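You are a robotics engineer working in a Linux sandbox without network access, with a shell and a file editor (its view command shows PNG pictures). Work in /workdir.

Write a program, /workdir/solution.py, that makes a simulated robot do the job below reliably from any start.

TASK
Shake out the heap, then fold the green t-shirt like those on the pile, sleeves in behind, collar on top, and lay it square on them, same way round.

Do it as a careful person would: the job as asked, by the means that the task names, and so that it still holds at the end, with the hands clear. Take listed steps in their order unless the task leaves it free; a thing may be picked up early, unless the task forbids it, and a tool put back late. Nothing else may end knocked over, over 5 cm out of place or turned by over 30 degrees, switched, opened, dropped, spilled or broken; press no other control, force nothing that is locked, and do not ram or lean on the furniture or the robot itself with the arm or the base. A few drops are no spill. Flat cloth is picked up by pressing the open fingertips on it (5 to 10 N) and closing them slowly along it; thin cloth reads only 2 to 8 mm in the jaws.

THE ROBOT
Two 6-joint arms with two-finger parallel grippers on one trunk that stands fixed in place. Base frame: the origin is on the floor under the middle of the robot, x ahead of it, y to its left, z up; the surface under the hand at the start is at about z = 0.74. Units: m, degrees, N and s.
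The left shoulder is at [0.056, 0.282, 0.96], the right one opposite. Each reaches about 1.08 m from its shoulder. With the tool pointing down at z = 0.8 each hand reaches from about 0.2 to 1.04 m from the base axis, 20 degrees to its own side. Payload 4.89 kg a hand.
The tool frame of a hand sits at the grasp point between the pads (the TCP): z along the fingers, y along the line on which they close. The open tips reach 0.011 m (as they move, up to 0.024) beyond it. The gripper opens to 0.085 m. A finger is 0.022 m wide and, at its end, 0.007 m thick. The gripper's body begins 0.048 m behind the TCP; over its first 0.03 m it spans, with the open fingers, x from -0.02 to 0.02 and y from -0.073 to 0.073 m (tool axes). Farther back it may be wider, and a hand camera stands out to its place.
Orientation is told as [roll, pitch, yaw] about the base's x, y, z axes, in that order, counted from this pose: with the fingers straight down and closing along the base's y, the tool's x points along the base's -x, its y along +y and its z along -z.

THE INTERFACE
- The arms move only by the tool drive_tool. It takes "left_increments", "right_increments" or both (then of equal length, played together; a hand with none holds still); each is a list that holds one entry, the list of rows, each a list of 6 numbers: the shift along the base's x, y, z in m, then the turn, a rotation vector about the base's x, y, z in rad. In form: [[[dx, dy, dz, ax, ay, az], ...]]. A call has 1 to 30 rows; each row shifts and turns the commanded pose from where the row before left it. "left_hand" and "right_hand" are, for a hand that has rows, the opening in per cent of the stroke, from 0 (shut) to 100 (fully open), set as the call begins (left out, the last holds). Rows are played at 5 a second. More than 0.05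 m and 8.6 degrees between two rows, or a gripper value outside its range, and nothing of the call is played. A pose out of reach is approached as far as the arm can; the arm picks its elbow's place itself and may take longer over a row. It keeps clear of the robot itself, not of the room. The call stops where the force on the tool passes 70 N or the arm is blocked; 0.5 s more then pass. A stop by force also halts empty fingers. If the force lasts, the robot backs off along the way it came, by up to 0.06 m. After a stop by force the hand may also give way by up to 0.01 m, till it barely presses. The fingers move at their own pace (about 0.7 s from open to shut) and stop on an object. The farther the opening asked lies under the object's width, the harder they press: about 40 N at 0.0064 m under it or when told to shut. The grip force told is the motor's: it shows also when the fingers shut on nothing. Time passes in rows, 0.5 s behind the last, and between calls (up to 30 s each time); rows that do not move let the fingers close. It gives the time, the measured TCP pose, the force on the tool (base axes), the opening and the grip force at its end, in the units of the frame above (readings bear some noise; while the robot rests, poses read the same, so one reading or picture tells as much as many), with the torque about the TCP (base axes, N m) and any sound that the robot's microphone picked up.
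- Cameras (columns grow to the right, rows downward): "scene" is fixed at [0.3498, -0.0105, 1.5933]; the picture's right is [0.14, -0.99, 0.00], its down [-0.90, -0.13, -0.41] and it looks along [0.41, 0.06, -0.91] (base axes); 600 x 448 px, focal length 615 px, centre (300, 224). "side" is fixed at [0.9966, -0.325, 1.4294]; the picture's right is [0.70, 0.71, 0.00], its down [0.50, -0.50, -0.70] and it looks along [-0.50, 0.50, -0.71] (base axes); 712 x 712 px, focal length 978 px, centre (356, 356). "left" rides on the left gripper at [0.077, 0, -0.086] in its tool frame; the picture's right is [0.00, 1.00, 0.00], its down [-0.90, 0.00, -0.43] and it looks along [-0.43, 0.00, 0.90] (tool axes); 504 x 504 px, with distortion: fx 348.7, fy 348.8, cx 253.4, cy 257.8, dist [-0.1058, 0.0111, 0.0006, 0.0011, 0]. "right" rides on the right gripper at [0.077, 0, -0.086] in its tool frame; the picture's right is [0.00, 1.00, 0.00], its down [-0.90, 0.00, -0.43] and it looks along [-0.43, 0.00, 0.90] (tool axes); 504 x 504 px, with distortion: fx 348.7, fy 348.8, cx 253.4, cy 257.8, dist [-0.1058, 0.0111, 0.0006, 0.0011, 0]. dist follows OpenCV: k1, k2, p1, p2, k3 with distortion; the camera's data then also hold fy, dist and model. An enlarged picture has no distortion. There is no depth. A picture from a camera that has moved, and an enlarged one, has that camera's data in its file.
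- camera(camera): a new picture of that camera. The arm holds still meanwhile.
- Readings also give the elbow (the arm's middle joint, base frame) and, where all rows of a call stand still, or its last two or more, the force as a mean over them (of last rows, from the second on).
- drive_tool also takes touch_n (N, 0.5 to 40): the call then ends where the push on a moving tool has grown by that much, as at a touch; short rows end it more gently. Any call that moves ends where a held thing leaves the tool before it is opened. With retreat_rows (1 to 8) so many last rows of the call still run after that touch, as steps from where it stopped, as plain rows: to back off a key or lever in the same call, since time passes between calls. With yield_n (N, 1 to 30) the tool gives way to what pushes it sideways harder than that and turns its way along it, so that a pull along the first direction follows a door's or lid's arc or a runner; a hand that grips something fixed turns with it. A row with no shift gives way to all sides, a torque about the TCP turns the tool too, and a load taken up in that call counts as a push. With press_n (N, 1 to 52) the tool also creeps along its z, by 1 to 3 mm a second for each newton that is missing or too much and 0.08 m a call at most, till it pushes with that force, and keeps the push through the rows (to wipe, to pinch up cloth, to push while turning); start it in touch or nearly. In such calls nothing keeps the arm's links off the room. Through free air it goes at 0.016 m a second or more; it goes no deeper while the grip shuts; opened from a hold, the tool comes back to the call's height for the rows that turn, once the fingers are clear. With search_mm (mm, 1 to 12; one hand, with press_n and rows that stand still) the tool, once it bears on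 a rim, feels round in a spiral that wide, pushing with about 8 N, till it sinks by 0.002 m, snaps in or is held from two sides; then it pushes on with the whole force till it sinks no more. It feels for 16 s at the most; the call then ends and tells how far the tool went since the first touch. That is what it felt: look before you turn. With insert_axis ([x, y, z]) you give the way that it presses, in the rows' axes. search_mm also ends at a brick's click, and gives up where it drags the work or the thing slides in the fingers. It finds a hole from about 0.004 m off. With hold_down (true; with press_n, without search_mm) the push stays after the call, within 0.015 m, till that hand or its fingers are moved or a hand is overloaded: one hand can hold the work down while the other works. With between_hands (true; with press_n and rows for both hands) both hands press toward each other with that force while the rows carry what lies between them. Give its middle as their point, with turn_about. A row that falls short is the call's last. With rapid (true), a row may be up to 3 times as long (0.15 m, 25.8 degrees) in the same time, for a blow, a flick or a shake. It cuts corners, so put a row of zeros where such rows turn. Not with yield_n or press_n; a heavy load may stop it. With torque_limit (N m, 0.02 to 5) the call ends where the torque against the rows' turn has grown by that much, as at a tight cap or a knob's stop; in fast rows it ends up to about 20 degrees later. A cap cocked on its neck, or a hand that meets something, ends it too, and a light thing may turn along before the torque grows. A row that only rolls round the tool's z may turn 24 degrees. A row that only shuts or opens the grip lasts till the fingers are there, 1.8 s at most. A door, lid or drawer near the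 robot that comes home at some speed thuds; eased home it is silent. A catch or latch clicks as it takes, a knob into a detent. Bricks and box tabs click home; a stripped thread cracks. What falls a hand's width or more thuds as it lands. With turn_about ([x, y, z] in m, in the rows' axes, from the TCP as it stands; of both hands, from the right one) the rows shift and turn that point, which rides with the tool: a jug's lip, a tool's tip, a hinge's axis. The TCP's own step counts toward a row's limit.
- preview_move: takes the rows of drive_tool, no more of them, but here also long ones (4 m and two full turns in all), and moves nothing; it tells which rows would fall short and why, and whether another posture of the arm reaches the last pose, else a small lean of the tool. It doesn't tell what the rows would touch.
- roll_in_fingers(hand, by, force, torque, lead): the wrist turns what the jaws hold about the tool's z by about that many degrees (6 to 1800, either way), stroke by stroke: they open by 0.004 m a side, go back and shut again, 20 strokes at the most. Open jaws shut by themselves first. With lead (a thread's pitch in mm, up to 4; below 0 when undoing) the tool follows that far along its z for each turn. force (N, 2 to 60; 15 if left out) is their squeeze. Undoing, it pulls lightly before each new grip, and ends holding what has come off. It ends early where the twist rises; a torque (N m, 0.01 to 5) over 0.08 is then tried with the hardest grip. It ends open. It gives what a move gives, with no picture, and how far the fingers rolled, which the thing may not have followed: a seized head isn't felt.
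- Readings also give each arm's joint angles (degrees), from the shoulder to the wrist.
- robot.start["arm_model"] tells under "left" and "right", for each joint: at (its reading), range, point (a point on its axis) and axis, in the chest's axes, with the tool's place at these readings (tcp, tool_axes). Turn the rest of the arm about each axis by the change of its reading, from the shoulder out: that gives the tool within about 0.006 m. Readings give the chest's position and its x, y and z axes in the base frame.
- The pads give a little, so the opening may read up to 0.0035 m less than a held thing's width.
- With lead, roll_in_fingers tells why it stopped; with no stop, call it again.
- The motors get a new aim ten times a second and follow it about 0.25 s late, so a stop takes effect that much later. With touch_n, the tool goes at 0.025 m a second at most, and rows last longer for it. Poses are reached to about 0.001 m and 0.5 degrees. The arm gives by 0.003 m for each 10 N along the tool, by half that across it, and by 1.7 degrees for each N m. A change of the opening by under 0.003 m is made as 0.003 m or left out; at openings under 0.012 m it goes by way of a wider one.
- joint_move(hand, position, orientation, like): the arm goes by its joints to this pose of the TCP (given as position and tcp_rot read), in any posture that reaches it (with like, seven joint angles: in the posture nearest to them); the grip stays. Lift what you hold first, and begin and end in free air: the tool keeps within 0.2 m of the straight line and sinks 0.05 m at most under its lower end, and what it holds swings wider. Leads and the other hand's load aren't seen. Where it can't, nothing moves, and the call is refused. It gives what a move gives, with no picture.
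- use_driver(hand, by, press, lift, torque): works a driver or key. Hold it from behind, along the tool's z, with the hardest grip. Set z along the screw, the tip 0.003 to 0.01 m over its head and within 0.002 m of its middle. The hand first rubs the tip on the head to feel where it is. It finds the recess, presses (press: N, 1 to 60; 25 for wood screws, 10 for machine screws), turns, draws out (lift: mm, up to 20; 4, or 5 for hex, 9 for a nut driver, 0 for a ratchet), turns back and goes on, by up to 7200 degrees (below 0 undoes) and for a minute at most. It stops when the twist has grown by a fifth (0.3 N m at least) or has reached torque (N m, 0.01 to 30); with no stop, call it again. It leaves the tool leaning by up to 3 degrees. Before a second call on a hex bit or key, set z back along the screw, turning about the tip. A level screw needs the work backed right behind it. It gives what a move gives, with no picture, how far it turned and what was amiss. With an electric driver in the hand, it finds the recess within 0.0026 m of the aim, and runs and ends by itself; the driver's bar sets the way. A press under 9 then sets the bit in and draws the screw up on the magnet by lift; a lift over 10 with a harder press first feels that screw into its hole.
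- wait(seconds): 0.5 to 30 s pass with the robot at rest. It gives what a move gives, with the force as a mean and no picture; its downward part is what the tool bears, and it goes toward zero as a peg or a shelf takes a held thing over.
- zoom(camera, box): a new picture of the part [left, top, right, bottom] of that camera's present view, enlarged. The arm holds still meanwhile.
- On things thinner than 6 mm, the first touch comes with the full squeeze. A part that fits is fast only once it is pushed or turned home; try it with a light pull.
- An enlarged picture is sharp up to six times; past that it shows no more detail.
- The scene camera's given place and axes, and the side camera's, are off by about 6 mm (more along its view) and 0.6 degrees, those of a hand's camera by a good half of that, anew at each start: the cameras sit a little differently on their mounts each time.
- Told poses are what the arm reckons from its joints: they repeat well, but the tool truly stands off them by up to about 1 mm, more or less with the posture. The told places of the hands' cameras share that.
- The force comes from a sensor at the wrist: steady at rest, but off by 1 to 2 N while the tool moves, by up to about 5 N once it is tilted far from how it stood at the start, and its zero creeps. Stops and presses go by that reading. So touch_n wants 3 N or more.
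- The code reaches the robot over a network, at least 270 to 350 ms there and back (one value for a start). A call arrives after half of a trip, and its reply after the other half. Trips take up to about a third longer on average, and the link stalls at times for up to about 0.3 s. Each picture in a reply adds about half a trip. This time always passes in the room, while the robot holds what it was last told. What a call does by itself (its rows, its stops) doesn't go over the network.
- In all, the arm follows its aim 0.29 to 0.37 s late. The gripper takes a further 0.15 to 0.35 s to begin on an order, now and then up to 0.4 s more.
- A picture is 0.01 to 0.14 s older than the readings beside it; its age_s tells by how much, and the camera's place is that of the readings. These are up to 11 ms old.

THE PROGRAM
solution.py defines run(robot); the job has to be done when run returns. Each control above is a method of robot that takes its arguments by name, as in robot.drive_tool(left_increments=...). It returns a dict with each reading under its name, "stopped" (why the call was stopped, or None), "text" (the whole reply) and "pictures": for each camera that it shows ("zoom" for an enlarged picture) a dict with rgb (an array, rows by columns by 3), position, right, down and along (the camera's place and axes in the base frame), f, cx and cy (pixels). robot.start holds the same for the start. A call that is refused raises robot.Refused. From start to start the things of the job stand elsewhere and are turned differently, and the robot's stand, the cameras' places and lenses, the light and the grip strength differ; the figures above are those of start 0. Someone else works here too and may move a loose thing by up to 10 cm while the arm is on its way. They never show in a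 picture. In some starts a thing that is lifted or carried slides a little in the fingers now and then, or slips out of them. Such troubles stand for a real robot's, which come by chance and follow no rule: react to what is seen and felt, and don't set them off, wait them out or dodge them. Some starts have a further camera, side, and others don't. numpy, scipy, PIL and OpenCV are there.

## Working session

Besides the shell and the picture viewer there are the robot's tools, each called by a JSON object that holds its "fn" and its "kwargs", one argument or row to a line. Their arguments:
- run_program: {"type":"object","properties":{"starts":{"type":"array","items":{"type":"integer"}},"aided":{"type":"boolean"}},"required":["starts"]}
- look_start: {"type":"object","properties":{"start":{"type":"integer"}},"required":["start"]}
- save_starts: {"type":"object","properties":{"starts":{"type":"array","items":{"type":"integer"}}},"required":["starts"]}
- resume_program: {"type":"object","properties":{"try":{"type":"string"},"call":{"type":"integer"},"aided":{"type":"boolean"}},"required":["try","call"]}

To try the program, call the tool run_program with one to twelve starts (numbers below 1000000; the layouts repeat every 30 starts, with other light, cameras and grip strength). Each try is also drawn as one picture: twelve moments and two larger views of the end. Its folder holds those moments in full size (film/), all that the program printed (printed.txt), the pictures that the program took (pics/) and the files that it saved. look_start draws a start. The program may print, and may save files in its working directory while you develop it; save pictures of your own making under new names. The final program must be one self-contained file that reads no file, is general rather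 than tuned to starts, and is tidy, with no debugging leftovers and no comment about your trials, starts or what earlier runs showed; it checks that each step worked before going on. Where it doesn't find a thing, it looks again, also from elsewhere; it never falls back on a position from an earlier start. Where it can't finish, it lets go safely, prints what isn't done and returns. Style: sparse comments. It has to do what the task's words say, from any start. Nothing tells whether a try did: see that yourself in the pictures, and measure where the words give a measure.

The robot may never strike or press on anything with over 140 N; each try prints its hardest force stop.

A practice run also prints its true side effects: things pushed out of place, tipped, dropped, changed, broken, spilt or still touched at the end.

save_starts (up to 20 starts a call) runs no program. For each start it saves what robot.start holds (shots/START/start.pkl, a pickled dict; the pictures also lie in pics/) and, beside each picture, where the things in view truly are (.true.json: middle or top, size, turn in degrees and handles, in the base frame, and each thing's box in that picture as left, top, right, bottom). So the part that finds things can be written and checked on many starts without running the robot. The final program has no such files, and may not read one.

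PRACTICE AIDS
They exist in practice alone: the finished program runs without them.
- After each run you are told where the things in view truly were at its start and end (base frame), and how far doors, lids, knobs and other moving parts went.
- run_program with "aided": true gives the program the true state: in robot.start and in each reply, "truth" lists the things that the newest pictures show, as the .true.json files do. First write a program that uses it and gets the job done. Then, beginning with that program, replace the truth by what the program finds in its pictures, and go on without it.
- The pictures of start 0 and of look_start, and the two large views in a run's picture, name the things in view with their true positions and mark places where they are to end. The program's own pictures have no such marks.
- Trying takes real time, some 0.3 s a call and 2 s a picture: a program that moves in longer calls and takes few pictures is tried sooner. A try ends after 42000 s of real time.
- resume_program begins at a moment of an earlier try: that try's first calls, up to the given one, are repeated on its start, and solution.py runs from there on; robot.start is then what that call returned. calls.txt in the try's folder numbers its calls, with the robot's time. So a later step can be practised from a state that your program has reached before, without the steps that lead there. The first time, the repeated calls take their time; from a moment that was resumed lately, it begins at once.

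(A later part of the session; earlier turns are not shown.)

View /workdir/pics/v.png

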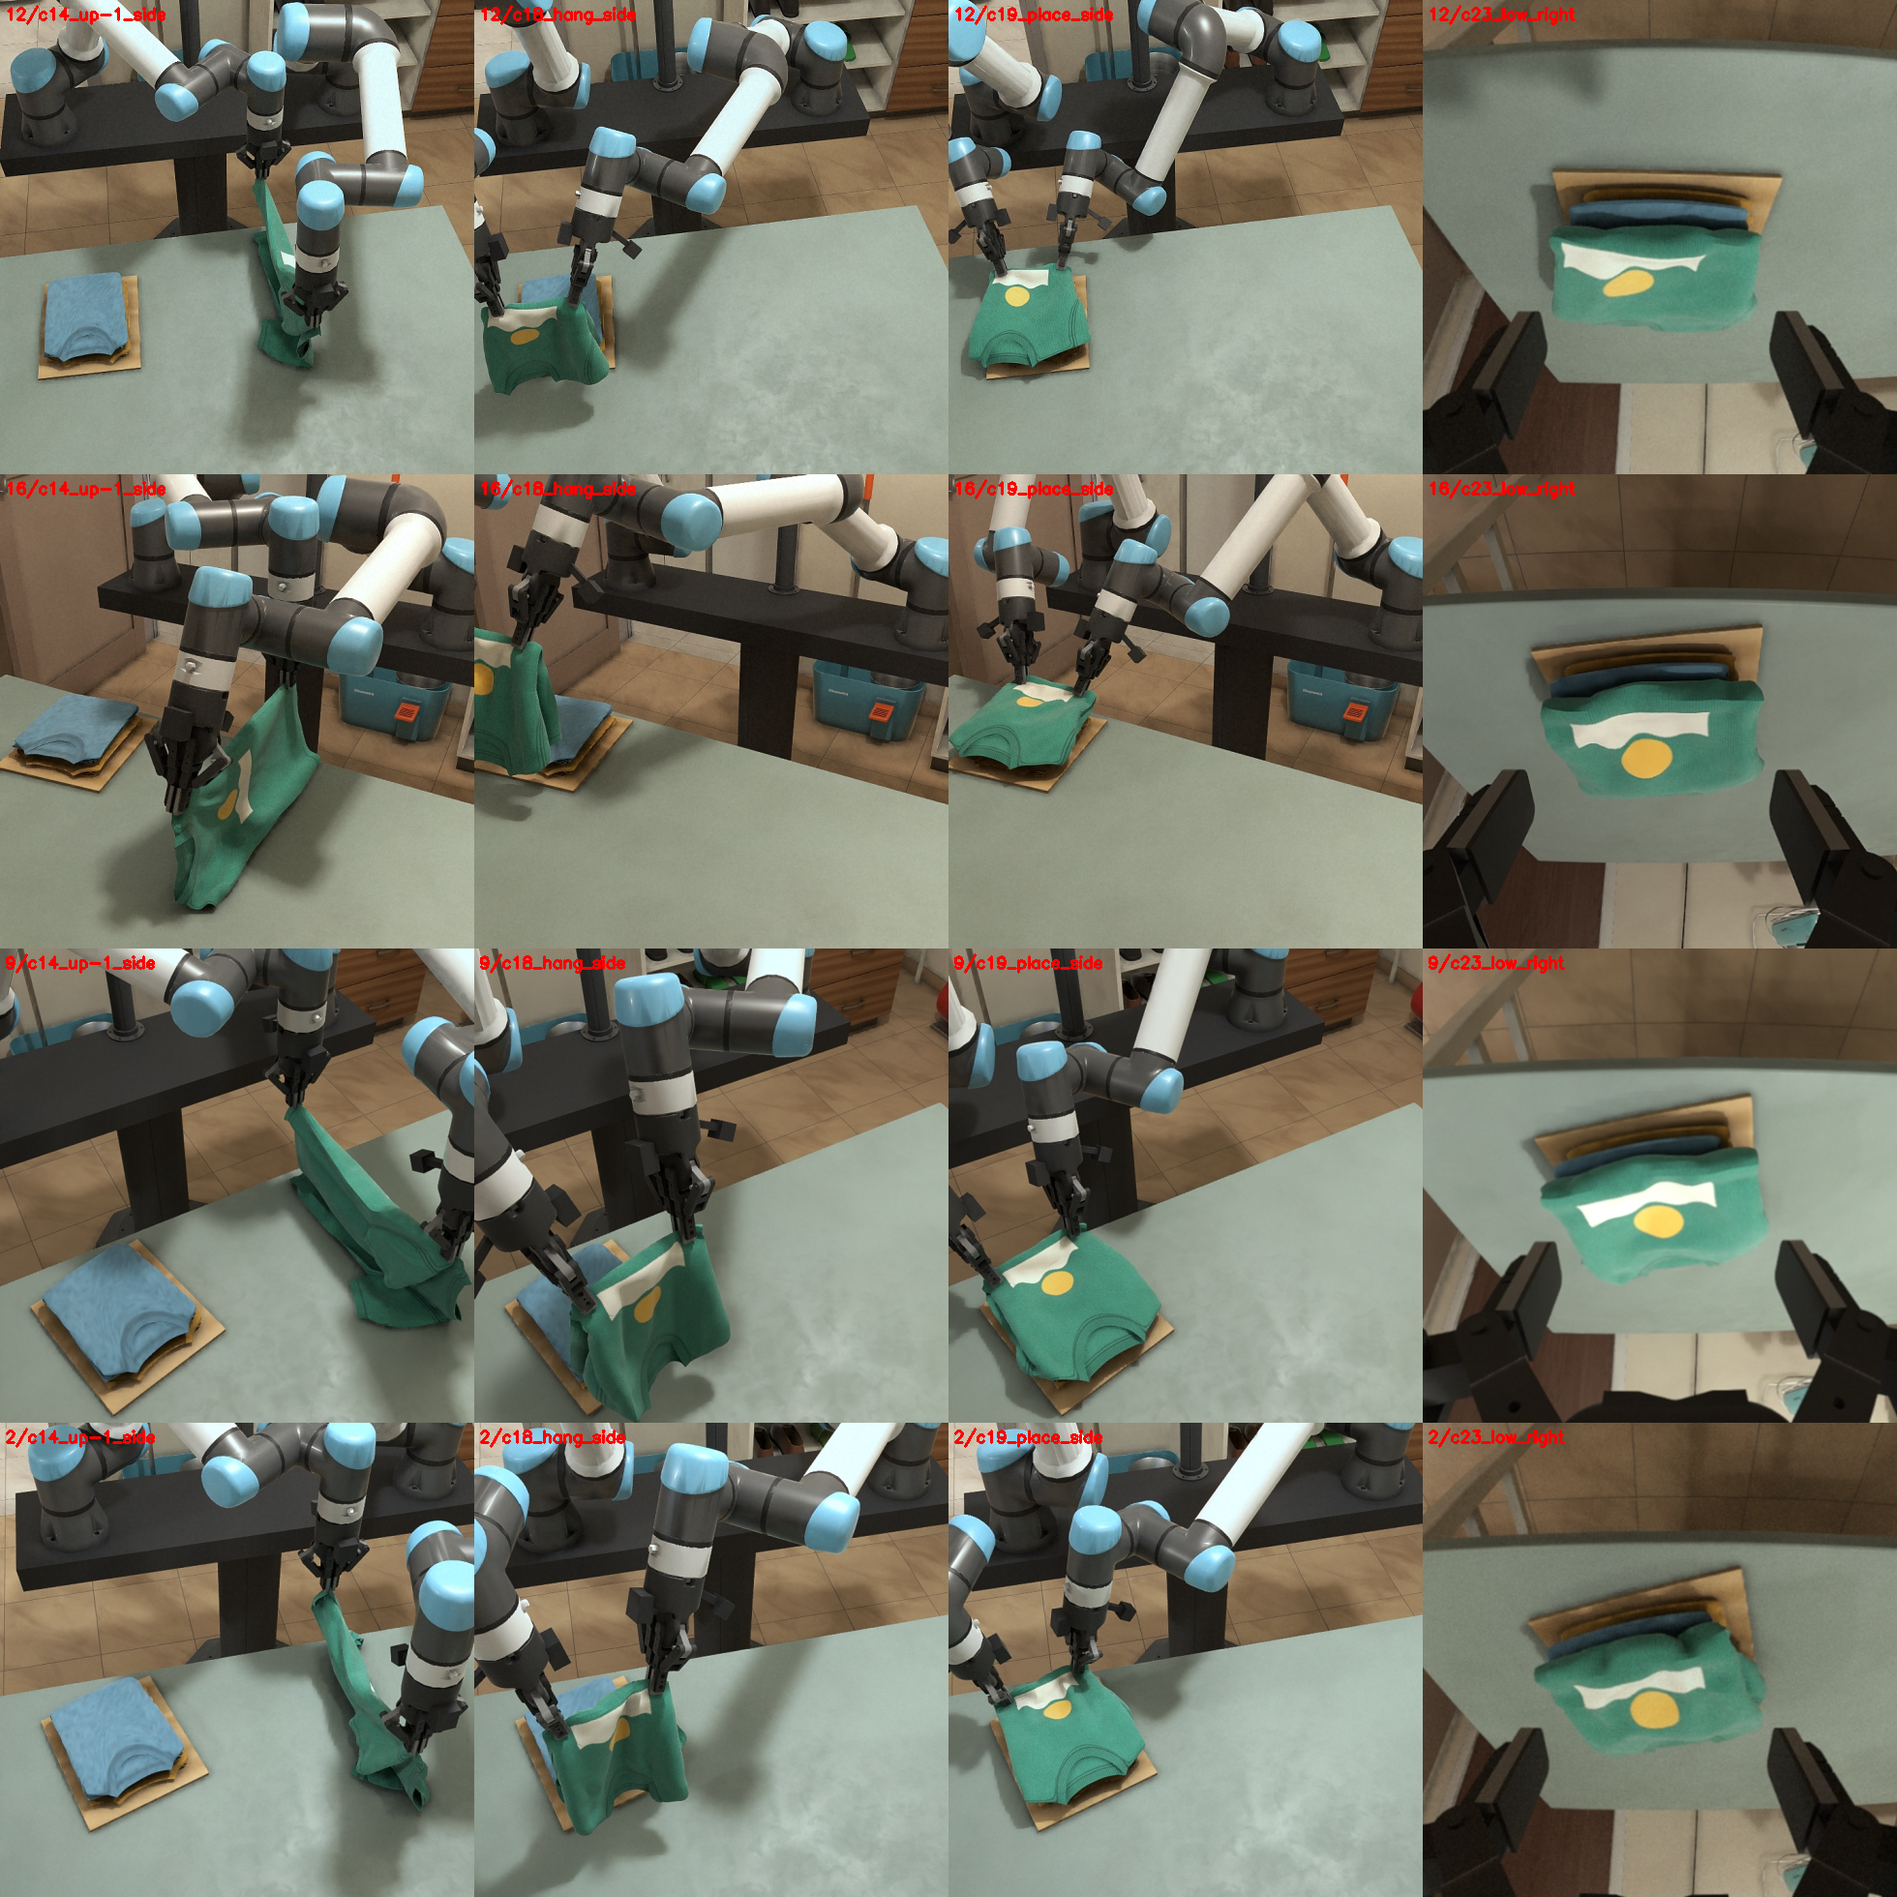

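```bash
cd /workdir; ls; ls runs | head -80; cat build.sh; wc -l src/*; cat src/a_arm.py
```

```text
build.sh
dry.py
dry2.py
dry3.py
e1.py
e2.py
keys.py
lay.py
lib0.py
lib1.py
lib2.py
pics
runs
sheet.py
shots
solution.py
src
start0
t2.py
t_plan.py
tv.py
vis.py
003_start0
004_start0
004_start10
004_start13
004_start27
005_start0
005_start10
005_start12
005_start14
005_start15
005_start2
005_start25
005_start27
005_start29
005_start4
005_start7
005_start9
006_start0
006_start1
006_start11
006_start12
006_start16
006_start2
006_start23
006_start26
006_start3
006_start4
006_start5
006_start9
007_start0
007_start1
007_start11
007_start12
007_start16
007_start2
007_start21
007_start23
007_start3
007_start5
007_start8
007_start9
#!/bin/bash
# build.sh parts... : dev build with logging
{ for p in "$@"; do cat src/$p.py; done; echo; python3 -c "print('KEYS_SRC='+repr(open('keys.py').read()))"; cat src/z_dev.py; } > solution.py
  291 src/a_arm.py
  249 src/b_exp.py
   35 src/z_dev.py
  575 total
"""Shakes out a t-shirt, folds it and lays it on the pile of folded ones."""
import cv2
import numpy as np
from scipy import ndimage as ndi
from scipy.spatial.transform import Rotation

HANDS = ("left", "right")
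SIDE = {"left": 1, "right": -1}
UP = np.array([0.0, 0.0, 1.0])
TOOL_DOWN = np.diag([-1.0, 1.0, -1.0])
TABLE = 0.74
TIP = 0.022
FAST = 0.12


class Trouble(Exception):
    """A step did not work out."""


def unit(v):
    return np.asarray(v, float) / np.linalg.norm(v)


def heading(v):
    return np.degrees(np.arctan2(v[1], v[0]))


def direction(degrees):
    return np.array([np.cos(np.radians(degrees)), np.sin(np.radians(degrees))])


def left_of(v):
    return np.array([-v[1], v[0]])


def wrap(degrees, period=360):
    return (degrees + period / 2) % period - period / 2


# ---- Arm model and path planning ----
# A pose is (x, y, z, lean x, lean y, yaw): the fingertips' place, the angles by which
# the fingers point toward +x and +y, and the turn about them.

BASES = np.array([[0.06, 0.42, 0.96], [0.06, -0.42, 0.96]])
BALLS = np.array([.015, .027, .027, .035, .027, .043, .043, .043, .045, .045, .045, .045, .045,
                  .045, .045, .042, .042, .042, .042, .058, .058, .058, .053, .053, .053, .053,
                  .062, .065, .07])
STEP = np.array([0.01, 0.01, 0.01, 5.0, 5.0, 5.0])
FREE = np.array([0.7, 0.7, 0.7, 0.3, 0.3, 0.2, 0.0])
HELD = np.array([12.0, 12.0, 12.0, 0.5, 0.5, 0.4, 0.0])
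LEVEL = np.array([30.0, 30.0, 30.0, 0.5, 0.5, 1.2, 300.0])
EXACT = np.array([30.0, 30.0, 30.0, 30.0, 30.0, 30.0, 0.0])


def tool_axes(q):
    flat = q.reshape(-1, 6)
    lean = Rotation.from_rotvec(flat[:, [4, 3, 3]] * [1, -1, 0], degrees=True)
    yaw = Rotation.from_rotvec(flat[:, 5:] * UP, degrees=True)
    return ((lean * yaw).as_matrix() @ TOOL_DOWN).reshape(q.shape[:-1] + (3, 3))


def measured_pose(reading, hand):
    turn = Rotation.from_euler("xyz", reading[hand + "_tcp_rot"], degrees=True)
    fingers = turn.apply(-UP)
    tip = np.array(reading[hand + "_position"]) + TIP * fingers
    sideways = np.hypot(*fingers[:2]) + 1e-9
    lean = fingers[:2] / sideways * np.degrees(np.arctan2(sideways, -fingers[2]))
    yaw = (Rotation.from_rotvec([-lean[1], lean[0], 0], degrees=True) * turn).as_rotvec(degrees=True)[2]
    ahead = arm_heading(hand, tip)
    return np.r_[tip, lean, ahead + wrap(yaw - ahead)]


def arm_heading(hand, point):
    return heading(point[:2] - BASES[HANDS.index(hand), :2]) + 10 * SIDE[hand]


def arm_shape(q):
    """For poses (..., 2, 6): tool axes, stretch of the arms, wrist rolls and balls that cover them."""
    axes = tool_axes(q)
    x, y, z = axes[..., 0], axes[..., 1], axes[..., 2]
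    tip = q[..., :3]
    wrist = tip - (0.242 + TIP) * z
    out = wrist - BASES
    sides = np.array([1, -1])
    offset = np.arcsin(np.minimum(1, 0.134 / np.hypot(out[..., 0], out[..., 1])))
    azimuth = np.arctan2(out[..., 1], out[..., 0]) + sides * offset
    normal = np.stack([-np.sin(azimuth), np.cos(azimuth), 0 * azimuth], -1)
    inward = -sides[:, None] * normal
    link = np.cross(z, normal)
    bend = np.linalg.norm(link, axis=-1)
    link /= bend[..., None]
    roll = np.degrees(np.arctan2((np.cross(link, x) * z).sum(-1), -(x * link).sum(-1)))
    roll = wrap(roll - q[..., 5] + np.degrees(azimuth)) + q[..., 5] - np.degrees(azimuth)
    joint = wrist - 0.1 * link - 0.134 * inward
    stretch = np.linalg.norm(joint - BASES, axis=-1)
    line = (joint - BASES) / stretch[..., None]
    span = np.clip(stretch, 0.1, 0.812)[..., None]
    along = (span ** 2 + 0.425 ** 2 - 0.392 ** 2) / (2 * span)
    upper = along * line + np.sqrt(np.maximum(0, 0.425 ** 2 - along ** 2)) * np.cross(line, normal)
    elbow = BASES + upper
    balls = [tip - 0.02 * z, tip - 0.075 * z + 0.035 * y, tip - 0.075 * z - 0.035 * y,
             tip - 0.118 * z + 0.08 * x, tip - 0.14 * z - 0.05 * x]
    balls += [wrist + k * z for k in (0.135, 0.09, 0.045, -0.02)]
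    balls += [wrist - k * link for k in (-0.01, 0.05, 0.11)]
    balls += [joint + k * inward for k in (0.09, 0.04, -0.013)]
    balls += [joint + k * (elbow - joint) for k in (0.17, 0.36, 0.55, 0.74)]
    balls += [elbow + k * inward for k in (0.027, 0.09, 0.147)]
    balls += [BASES + k * upper + 0.138 * inward for k in (0.82, 0.64, 0.46, 0.28)]
    balls += [BASES + 0.15 * inward, BASES + 0.05 * inward, BASES - 0.09 * UP + 0 * inward]
    return axes, stretch, roll, bend, np.stack(balls, -2)


def distances(a, b):
    squares = (a * a).sum(-1)[..., None] + (b * b).sum(-1)[..., None, :] - 2 * a @ b.swapaxes(-1, -2)
    return np.sqrt(np.maximum(squares, 0))


def gaps(balls):
    """Gaps between the arms, between each hand and its own upper arm, and to the camera's mast."""
    between = distances(balls[..., 0, :, :], balls[..., 1, :, :]) - BALLS - BALLS[:, None]
    own = distances(balls[..., :12, :], balls[..., 23:, :]) - BALLS[23:] - BALLS[:12, None]
    mast = np.hypot(balls[..., 0] - 0.02, balls[..., 1]) - BALLS - 0.04
    return np.concatenate([g.reshape(balls.shape[:-3] + (-1,)) for g in (between, own, mast)], -1)


def faults(q, level):
    """How far poses are from being reachable, clear of the table and clear of each other."""
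    axes, stretch, roll, bend, balls = arm_shape(q)
    low = (balls[..., 1:, 2] - BALLS[1:]).min(-1)
    tight = np.linalg.norm(balls[..., 9, :2] - BASES[:, :2], axis=-1)
    over = np.concatenate([700 * (stretch - 0.79), 700 * (0.17 - stretch), 700 * (0.2 - tight), abs(roll) - 160,
                           900 * (TABLE + 0.012 - low), 60 * (0.45 - bend)], -1)
    crowd = 500 * np.sqrt((np.maximum(0, 0.05 - gaps(balls)) ** 2).sum(-1))
    return np.concatenate([np.maximum(0, over), crowd[..., None], level * axes[..., 2, 1]], -1)


def relax(wish, weight, guess):
    """The poses (n, 2, 6) nearest to the wished ones that the arms can take, and their cost."""
    n = len(wish)
    pull = weight[..., :6].reshape(n, 12).copy()
    pull[0] = 1e3
    slope = np.kron(np.diff(np.eye(n), axis=0), np.diag(np.tile([1.0, 1.0, 1.0, 1.2, 1.2, 1.0], 2)))
    spring = np.diag(pull.ravel() ** 2) + slope.T @ slope
    probes = np.vstack([np.zeros(12), 0.02 * np.eye(12)])[:, None]

    def poses(shift):
        return wish + shift.reshape(shift.shape[:-1] + (2, 6)) * STEP

    def residual(shift):
        return faults(poses(shift), weight[..., 6]) * (np.arange(n) > 0)[:, None]

    def cost(shift):
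        return shift.ravel() @ spring @ shift.ravel() + (residual(shift) ** 2).sum()

    shift, damping = ((guess - wish) / STEP).reshape(n, 12), 1.0
    best = cost(shift)
    for _ in range(40):
        if best < 0.05:
            break
        r = residual(shift + probes)
        jacobian = (r[1:] - r[0]).transpose(1, 2, 0) / 0.02
        matrix, gradient = spring.copy(), spring @ shift.ravel()
        for i, j in enumerate(jacobian):
            block = slice(12 * i, 12 * i + 12)
            matrix[block, block] += j.T @ j
            gradient[block] += j.T @ r[0, i]
        for _ in range(7):
            trial = shift - np.linalg.solve(matrix + damping * np.eye(12 * n), gradient).reshape(n, 12)
            value = cost(trial)
            if value < best:
                break
            damping = 5 * damping + 0.1
        else:
            break
        gain, shift, best, damping = best - value, trial, value, damping / 4
        if gain < 0.004 * best:
            break
    return poses(shift), best


def is_safe(poses):
    """Whether no pose is much nearer to a limit than allowed, or than the first one is."""
    excess = faults(poses, 0).max(-1)
    return excess.max() < max(14, excess[0] + 2)


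def route(start, legs):
    """Poses, one a row, through the legs.

    A leg maps hands to (pose, weights) and may give its "pace" (m a row) or its "rows".
    """
    wish, weight, timing = [start], [np.stack([EXACT] * 2)], []
    firm = np.stack([HELD] * 2)
    for leg in legs:
        begin = wish[-1]
        goal = np.stack([leg[h][0] if h in leg else begin[i] for i, h in enumerate(HANDS)])
        loose = firm
        firm = np.stack([leg[h][1] if h in leg else firm[i] for i, h in enumerate(HANDS)])
        count = max(1, int(np.ceil(abs((goal - begin) / STEP / [8, 8, 8, 4, 4, 6]).max())))
        for k in range(1, count + 1):
            wish.append(begin + (goal - begin) * k / count)
            weight.append(firm if k == count else np.minimum(firm, loose))
            timing.append((leg.get("pace", FAST if "rows" in leg else 0.047), leg.get("rows", 0) / count))
    wish, weight, found = np.array(wish), np.array(weight), []
    for lean in (None, [[0, 0], [0, 0]], [[0, -35], [0, 15]]):
        guess = wish.copy()
        if lean is not None:
            guess[1:, :, 3:5] = lean
        knots, cost = relax(wish, weight, guess)
        found.append((cost + 1e4 * (not is_safe(rows_along(knots, timing))), knots))
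        if found[-1][0] < 12 * len(wish):
            break
    cost, knots = min(found, key=lambda entry: entry[0])
    if cost >= 1e4:
        raise Trouble("the arms cannot take that way")
    return rows_along(knots, timing)


def steps_between(poses):
    """The TCPs' shifts and turns from pose to pose."""
    axes = tool_axes(poses)
    turns = axes[1:] @ axes[:-1].swapaxes(-1, -2)
    turns = Rotation.from_matrix(turns.reshape(-1, 3, 3)).as_rotvec().reshape(-1, 2, 3)
    return np.concatenate([np.diff(poses[..., :3] - TIP * axes[..., 2], axis=0), turns], -1)


def rows_along(knots, timing):
    """Poses, one a row, that run along the knots."""
    steps = steps_between(knots)
    shift = np.linalg.norm(steps[..., :3], axis=-1).max(1)
    turn = np.degrees(np.linalg.norm(steps[..., 3:], axis=-1)).max(1)
    pace, least = np.array(timing).T
    need = np.max([shift / pace, turn / np.where(pace > 0.05, 15.0, 7.8), least + 1e-6], axis=0)
    clock = np.r_[0, np.cumsum(need)]
    times = np.linspace(0, clock[-1], max(1, int(np.ceil(clock[-1] - 0.01))) + 1)
    flat = knots.reshape(len(knots), 12)
    return np.stack([np.interp(times, clock, column) for column in flat.T], -1).reshape(-1, 2, 6)


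def pose(point, z, yaw=0.0, lean=(0.0, 0.0)):
    return np.r_[point[:2], z, lean, yaw]


def raised(q, height):
    return q + np.r_[0, 0, height, 0, 0, 0]


class Arms:
    def __init__(self, robot):
        self.robot = robot
        self.note(robot.start)

    def note(self, reading):
        self.reading = reading
        self.poses = np.stack([measured_pose(reading, h) for h in HANDS])
        self.at = dict(zip(HANDS, self.poses))

    def opening(self, hand):
        return self.reading[hand + "_opening"]

    def play(self, poses, jaws, **options):
        """Runs through the poses; jaws maps hands to openings in m."""
        rows = steps_between(poses)
        used = [h for i, h in enumerate(HANDS) if h in jaws or abs(rows[:, i].cumsum(0)).max() > 5e-4] or HANDS
        if np.linalg.norm(rows[..., :3], axis=-1).max() > 0.0495 or np.linalg.norm(rows[..., 3:], axis=-1).max() > 0.149:
            options["rapid"] = True
        for first in range(0, len(rows), 30):
            call = {h + "_increments": [rows[first:first + 30, HANDS.index(h)].tolist()] for h in used}
            if first == 0:
                call.update({h + "_hand": min(100.0, w / 0.00085) for h, w in jaws.items()})
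            self.note(self.robot.drive_tool(**call, **options))
            if self.reading["stopped"]:
                break
        return self.reading["stopped"]

    def move(self, *legs, jaws=None):
        poses = route(self.poses, legs)
        stopped = self.play(poses, jaws or {})
        if stopped:
            raise Trouble(stopped)
        if np.linalg.norm(self.poses[:, :3] - poses[-1, :, :3], axis=-1).max() > 0.02:
            raise Trouble("a hand fell short of its aim")

    def nudge(self, shifts, rows, rest=0, jaws=None, **options):
        """Shifts hands in a straight line, for moves that end by touch or that press."""
        shift = np.array([np.r_[shifts.get(h, np.zeros(3)), 0, 0, 0] for h in HANDS])
        parts = np.minimum(1, np.arange(rows + rest + 1) / rows)
        return self.play(self.poses + parts[:, None, None] * shift, jaws or {}, **options)

    def picture(self, camera):
        return self.robot.camera(camera=camera)["pictures"][camera]
```

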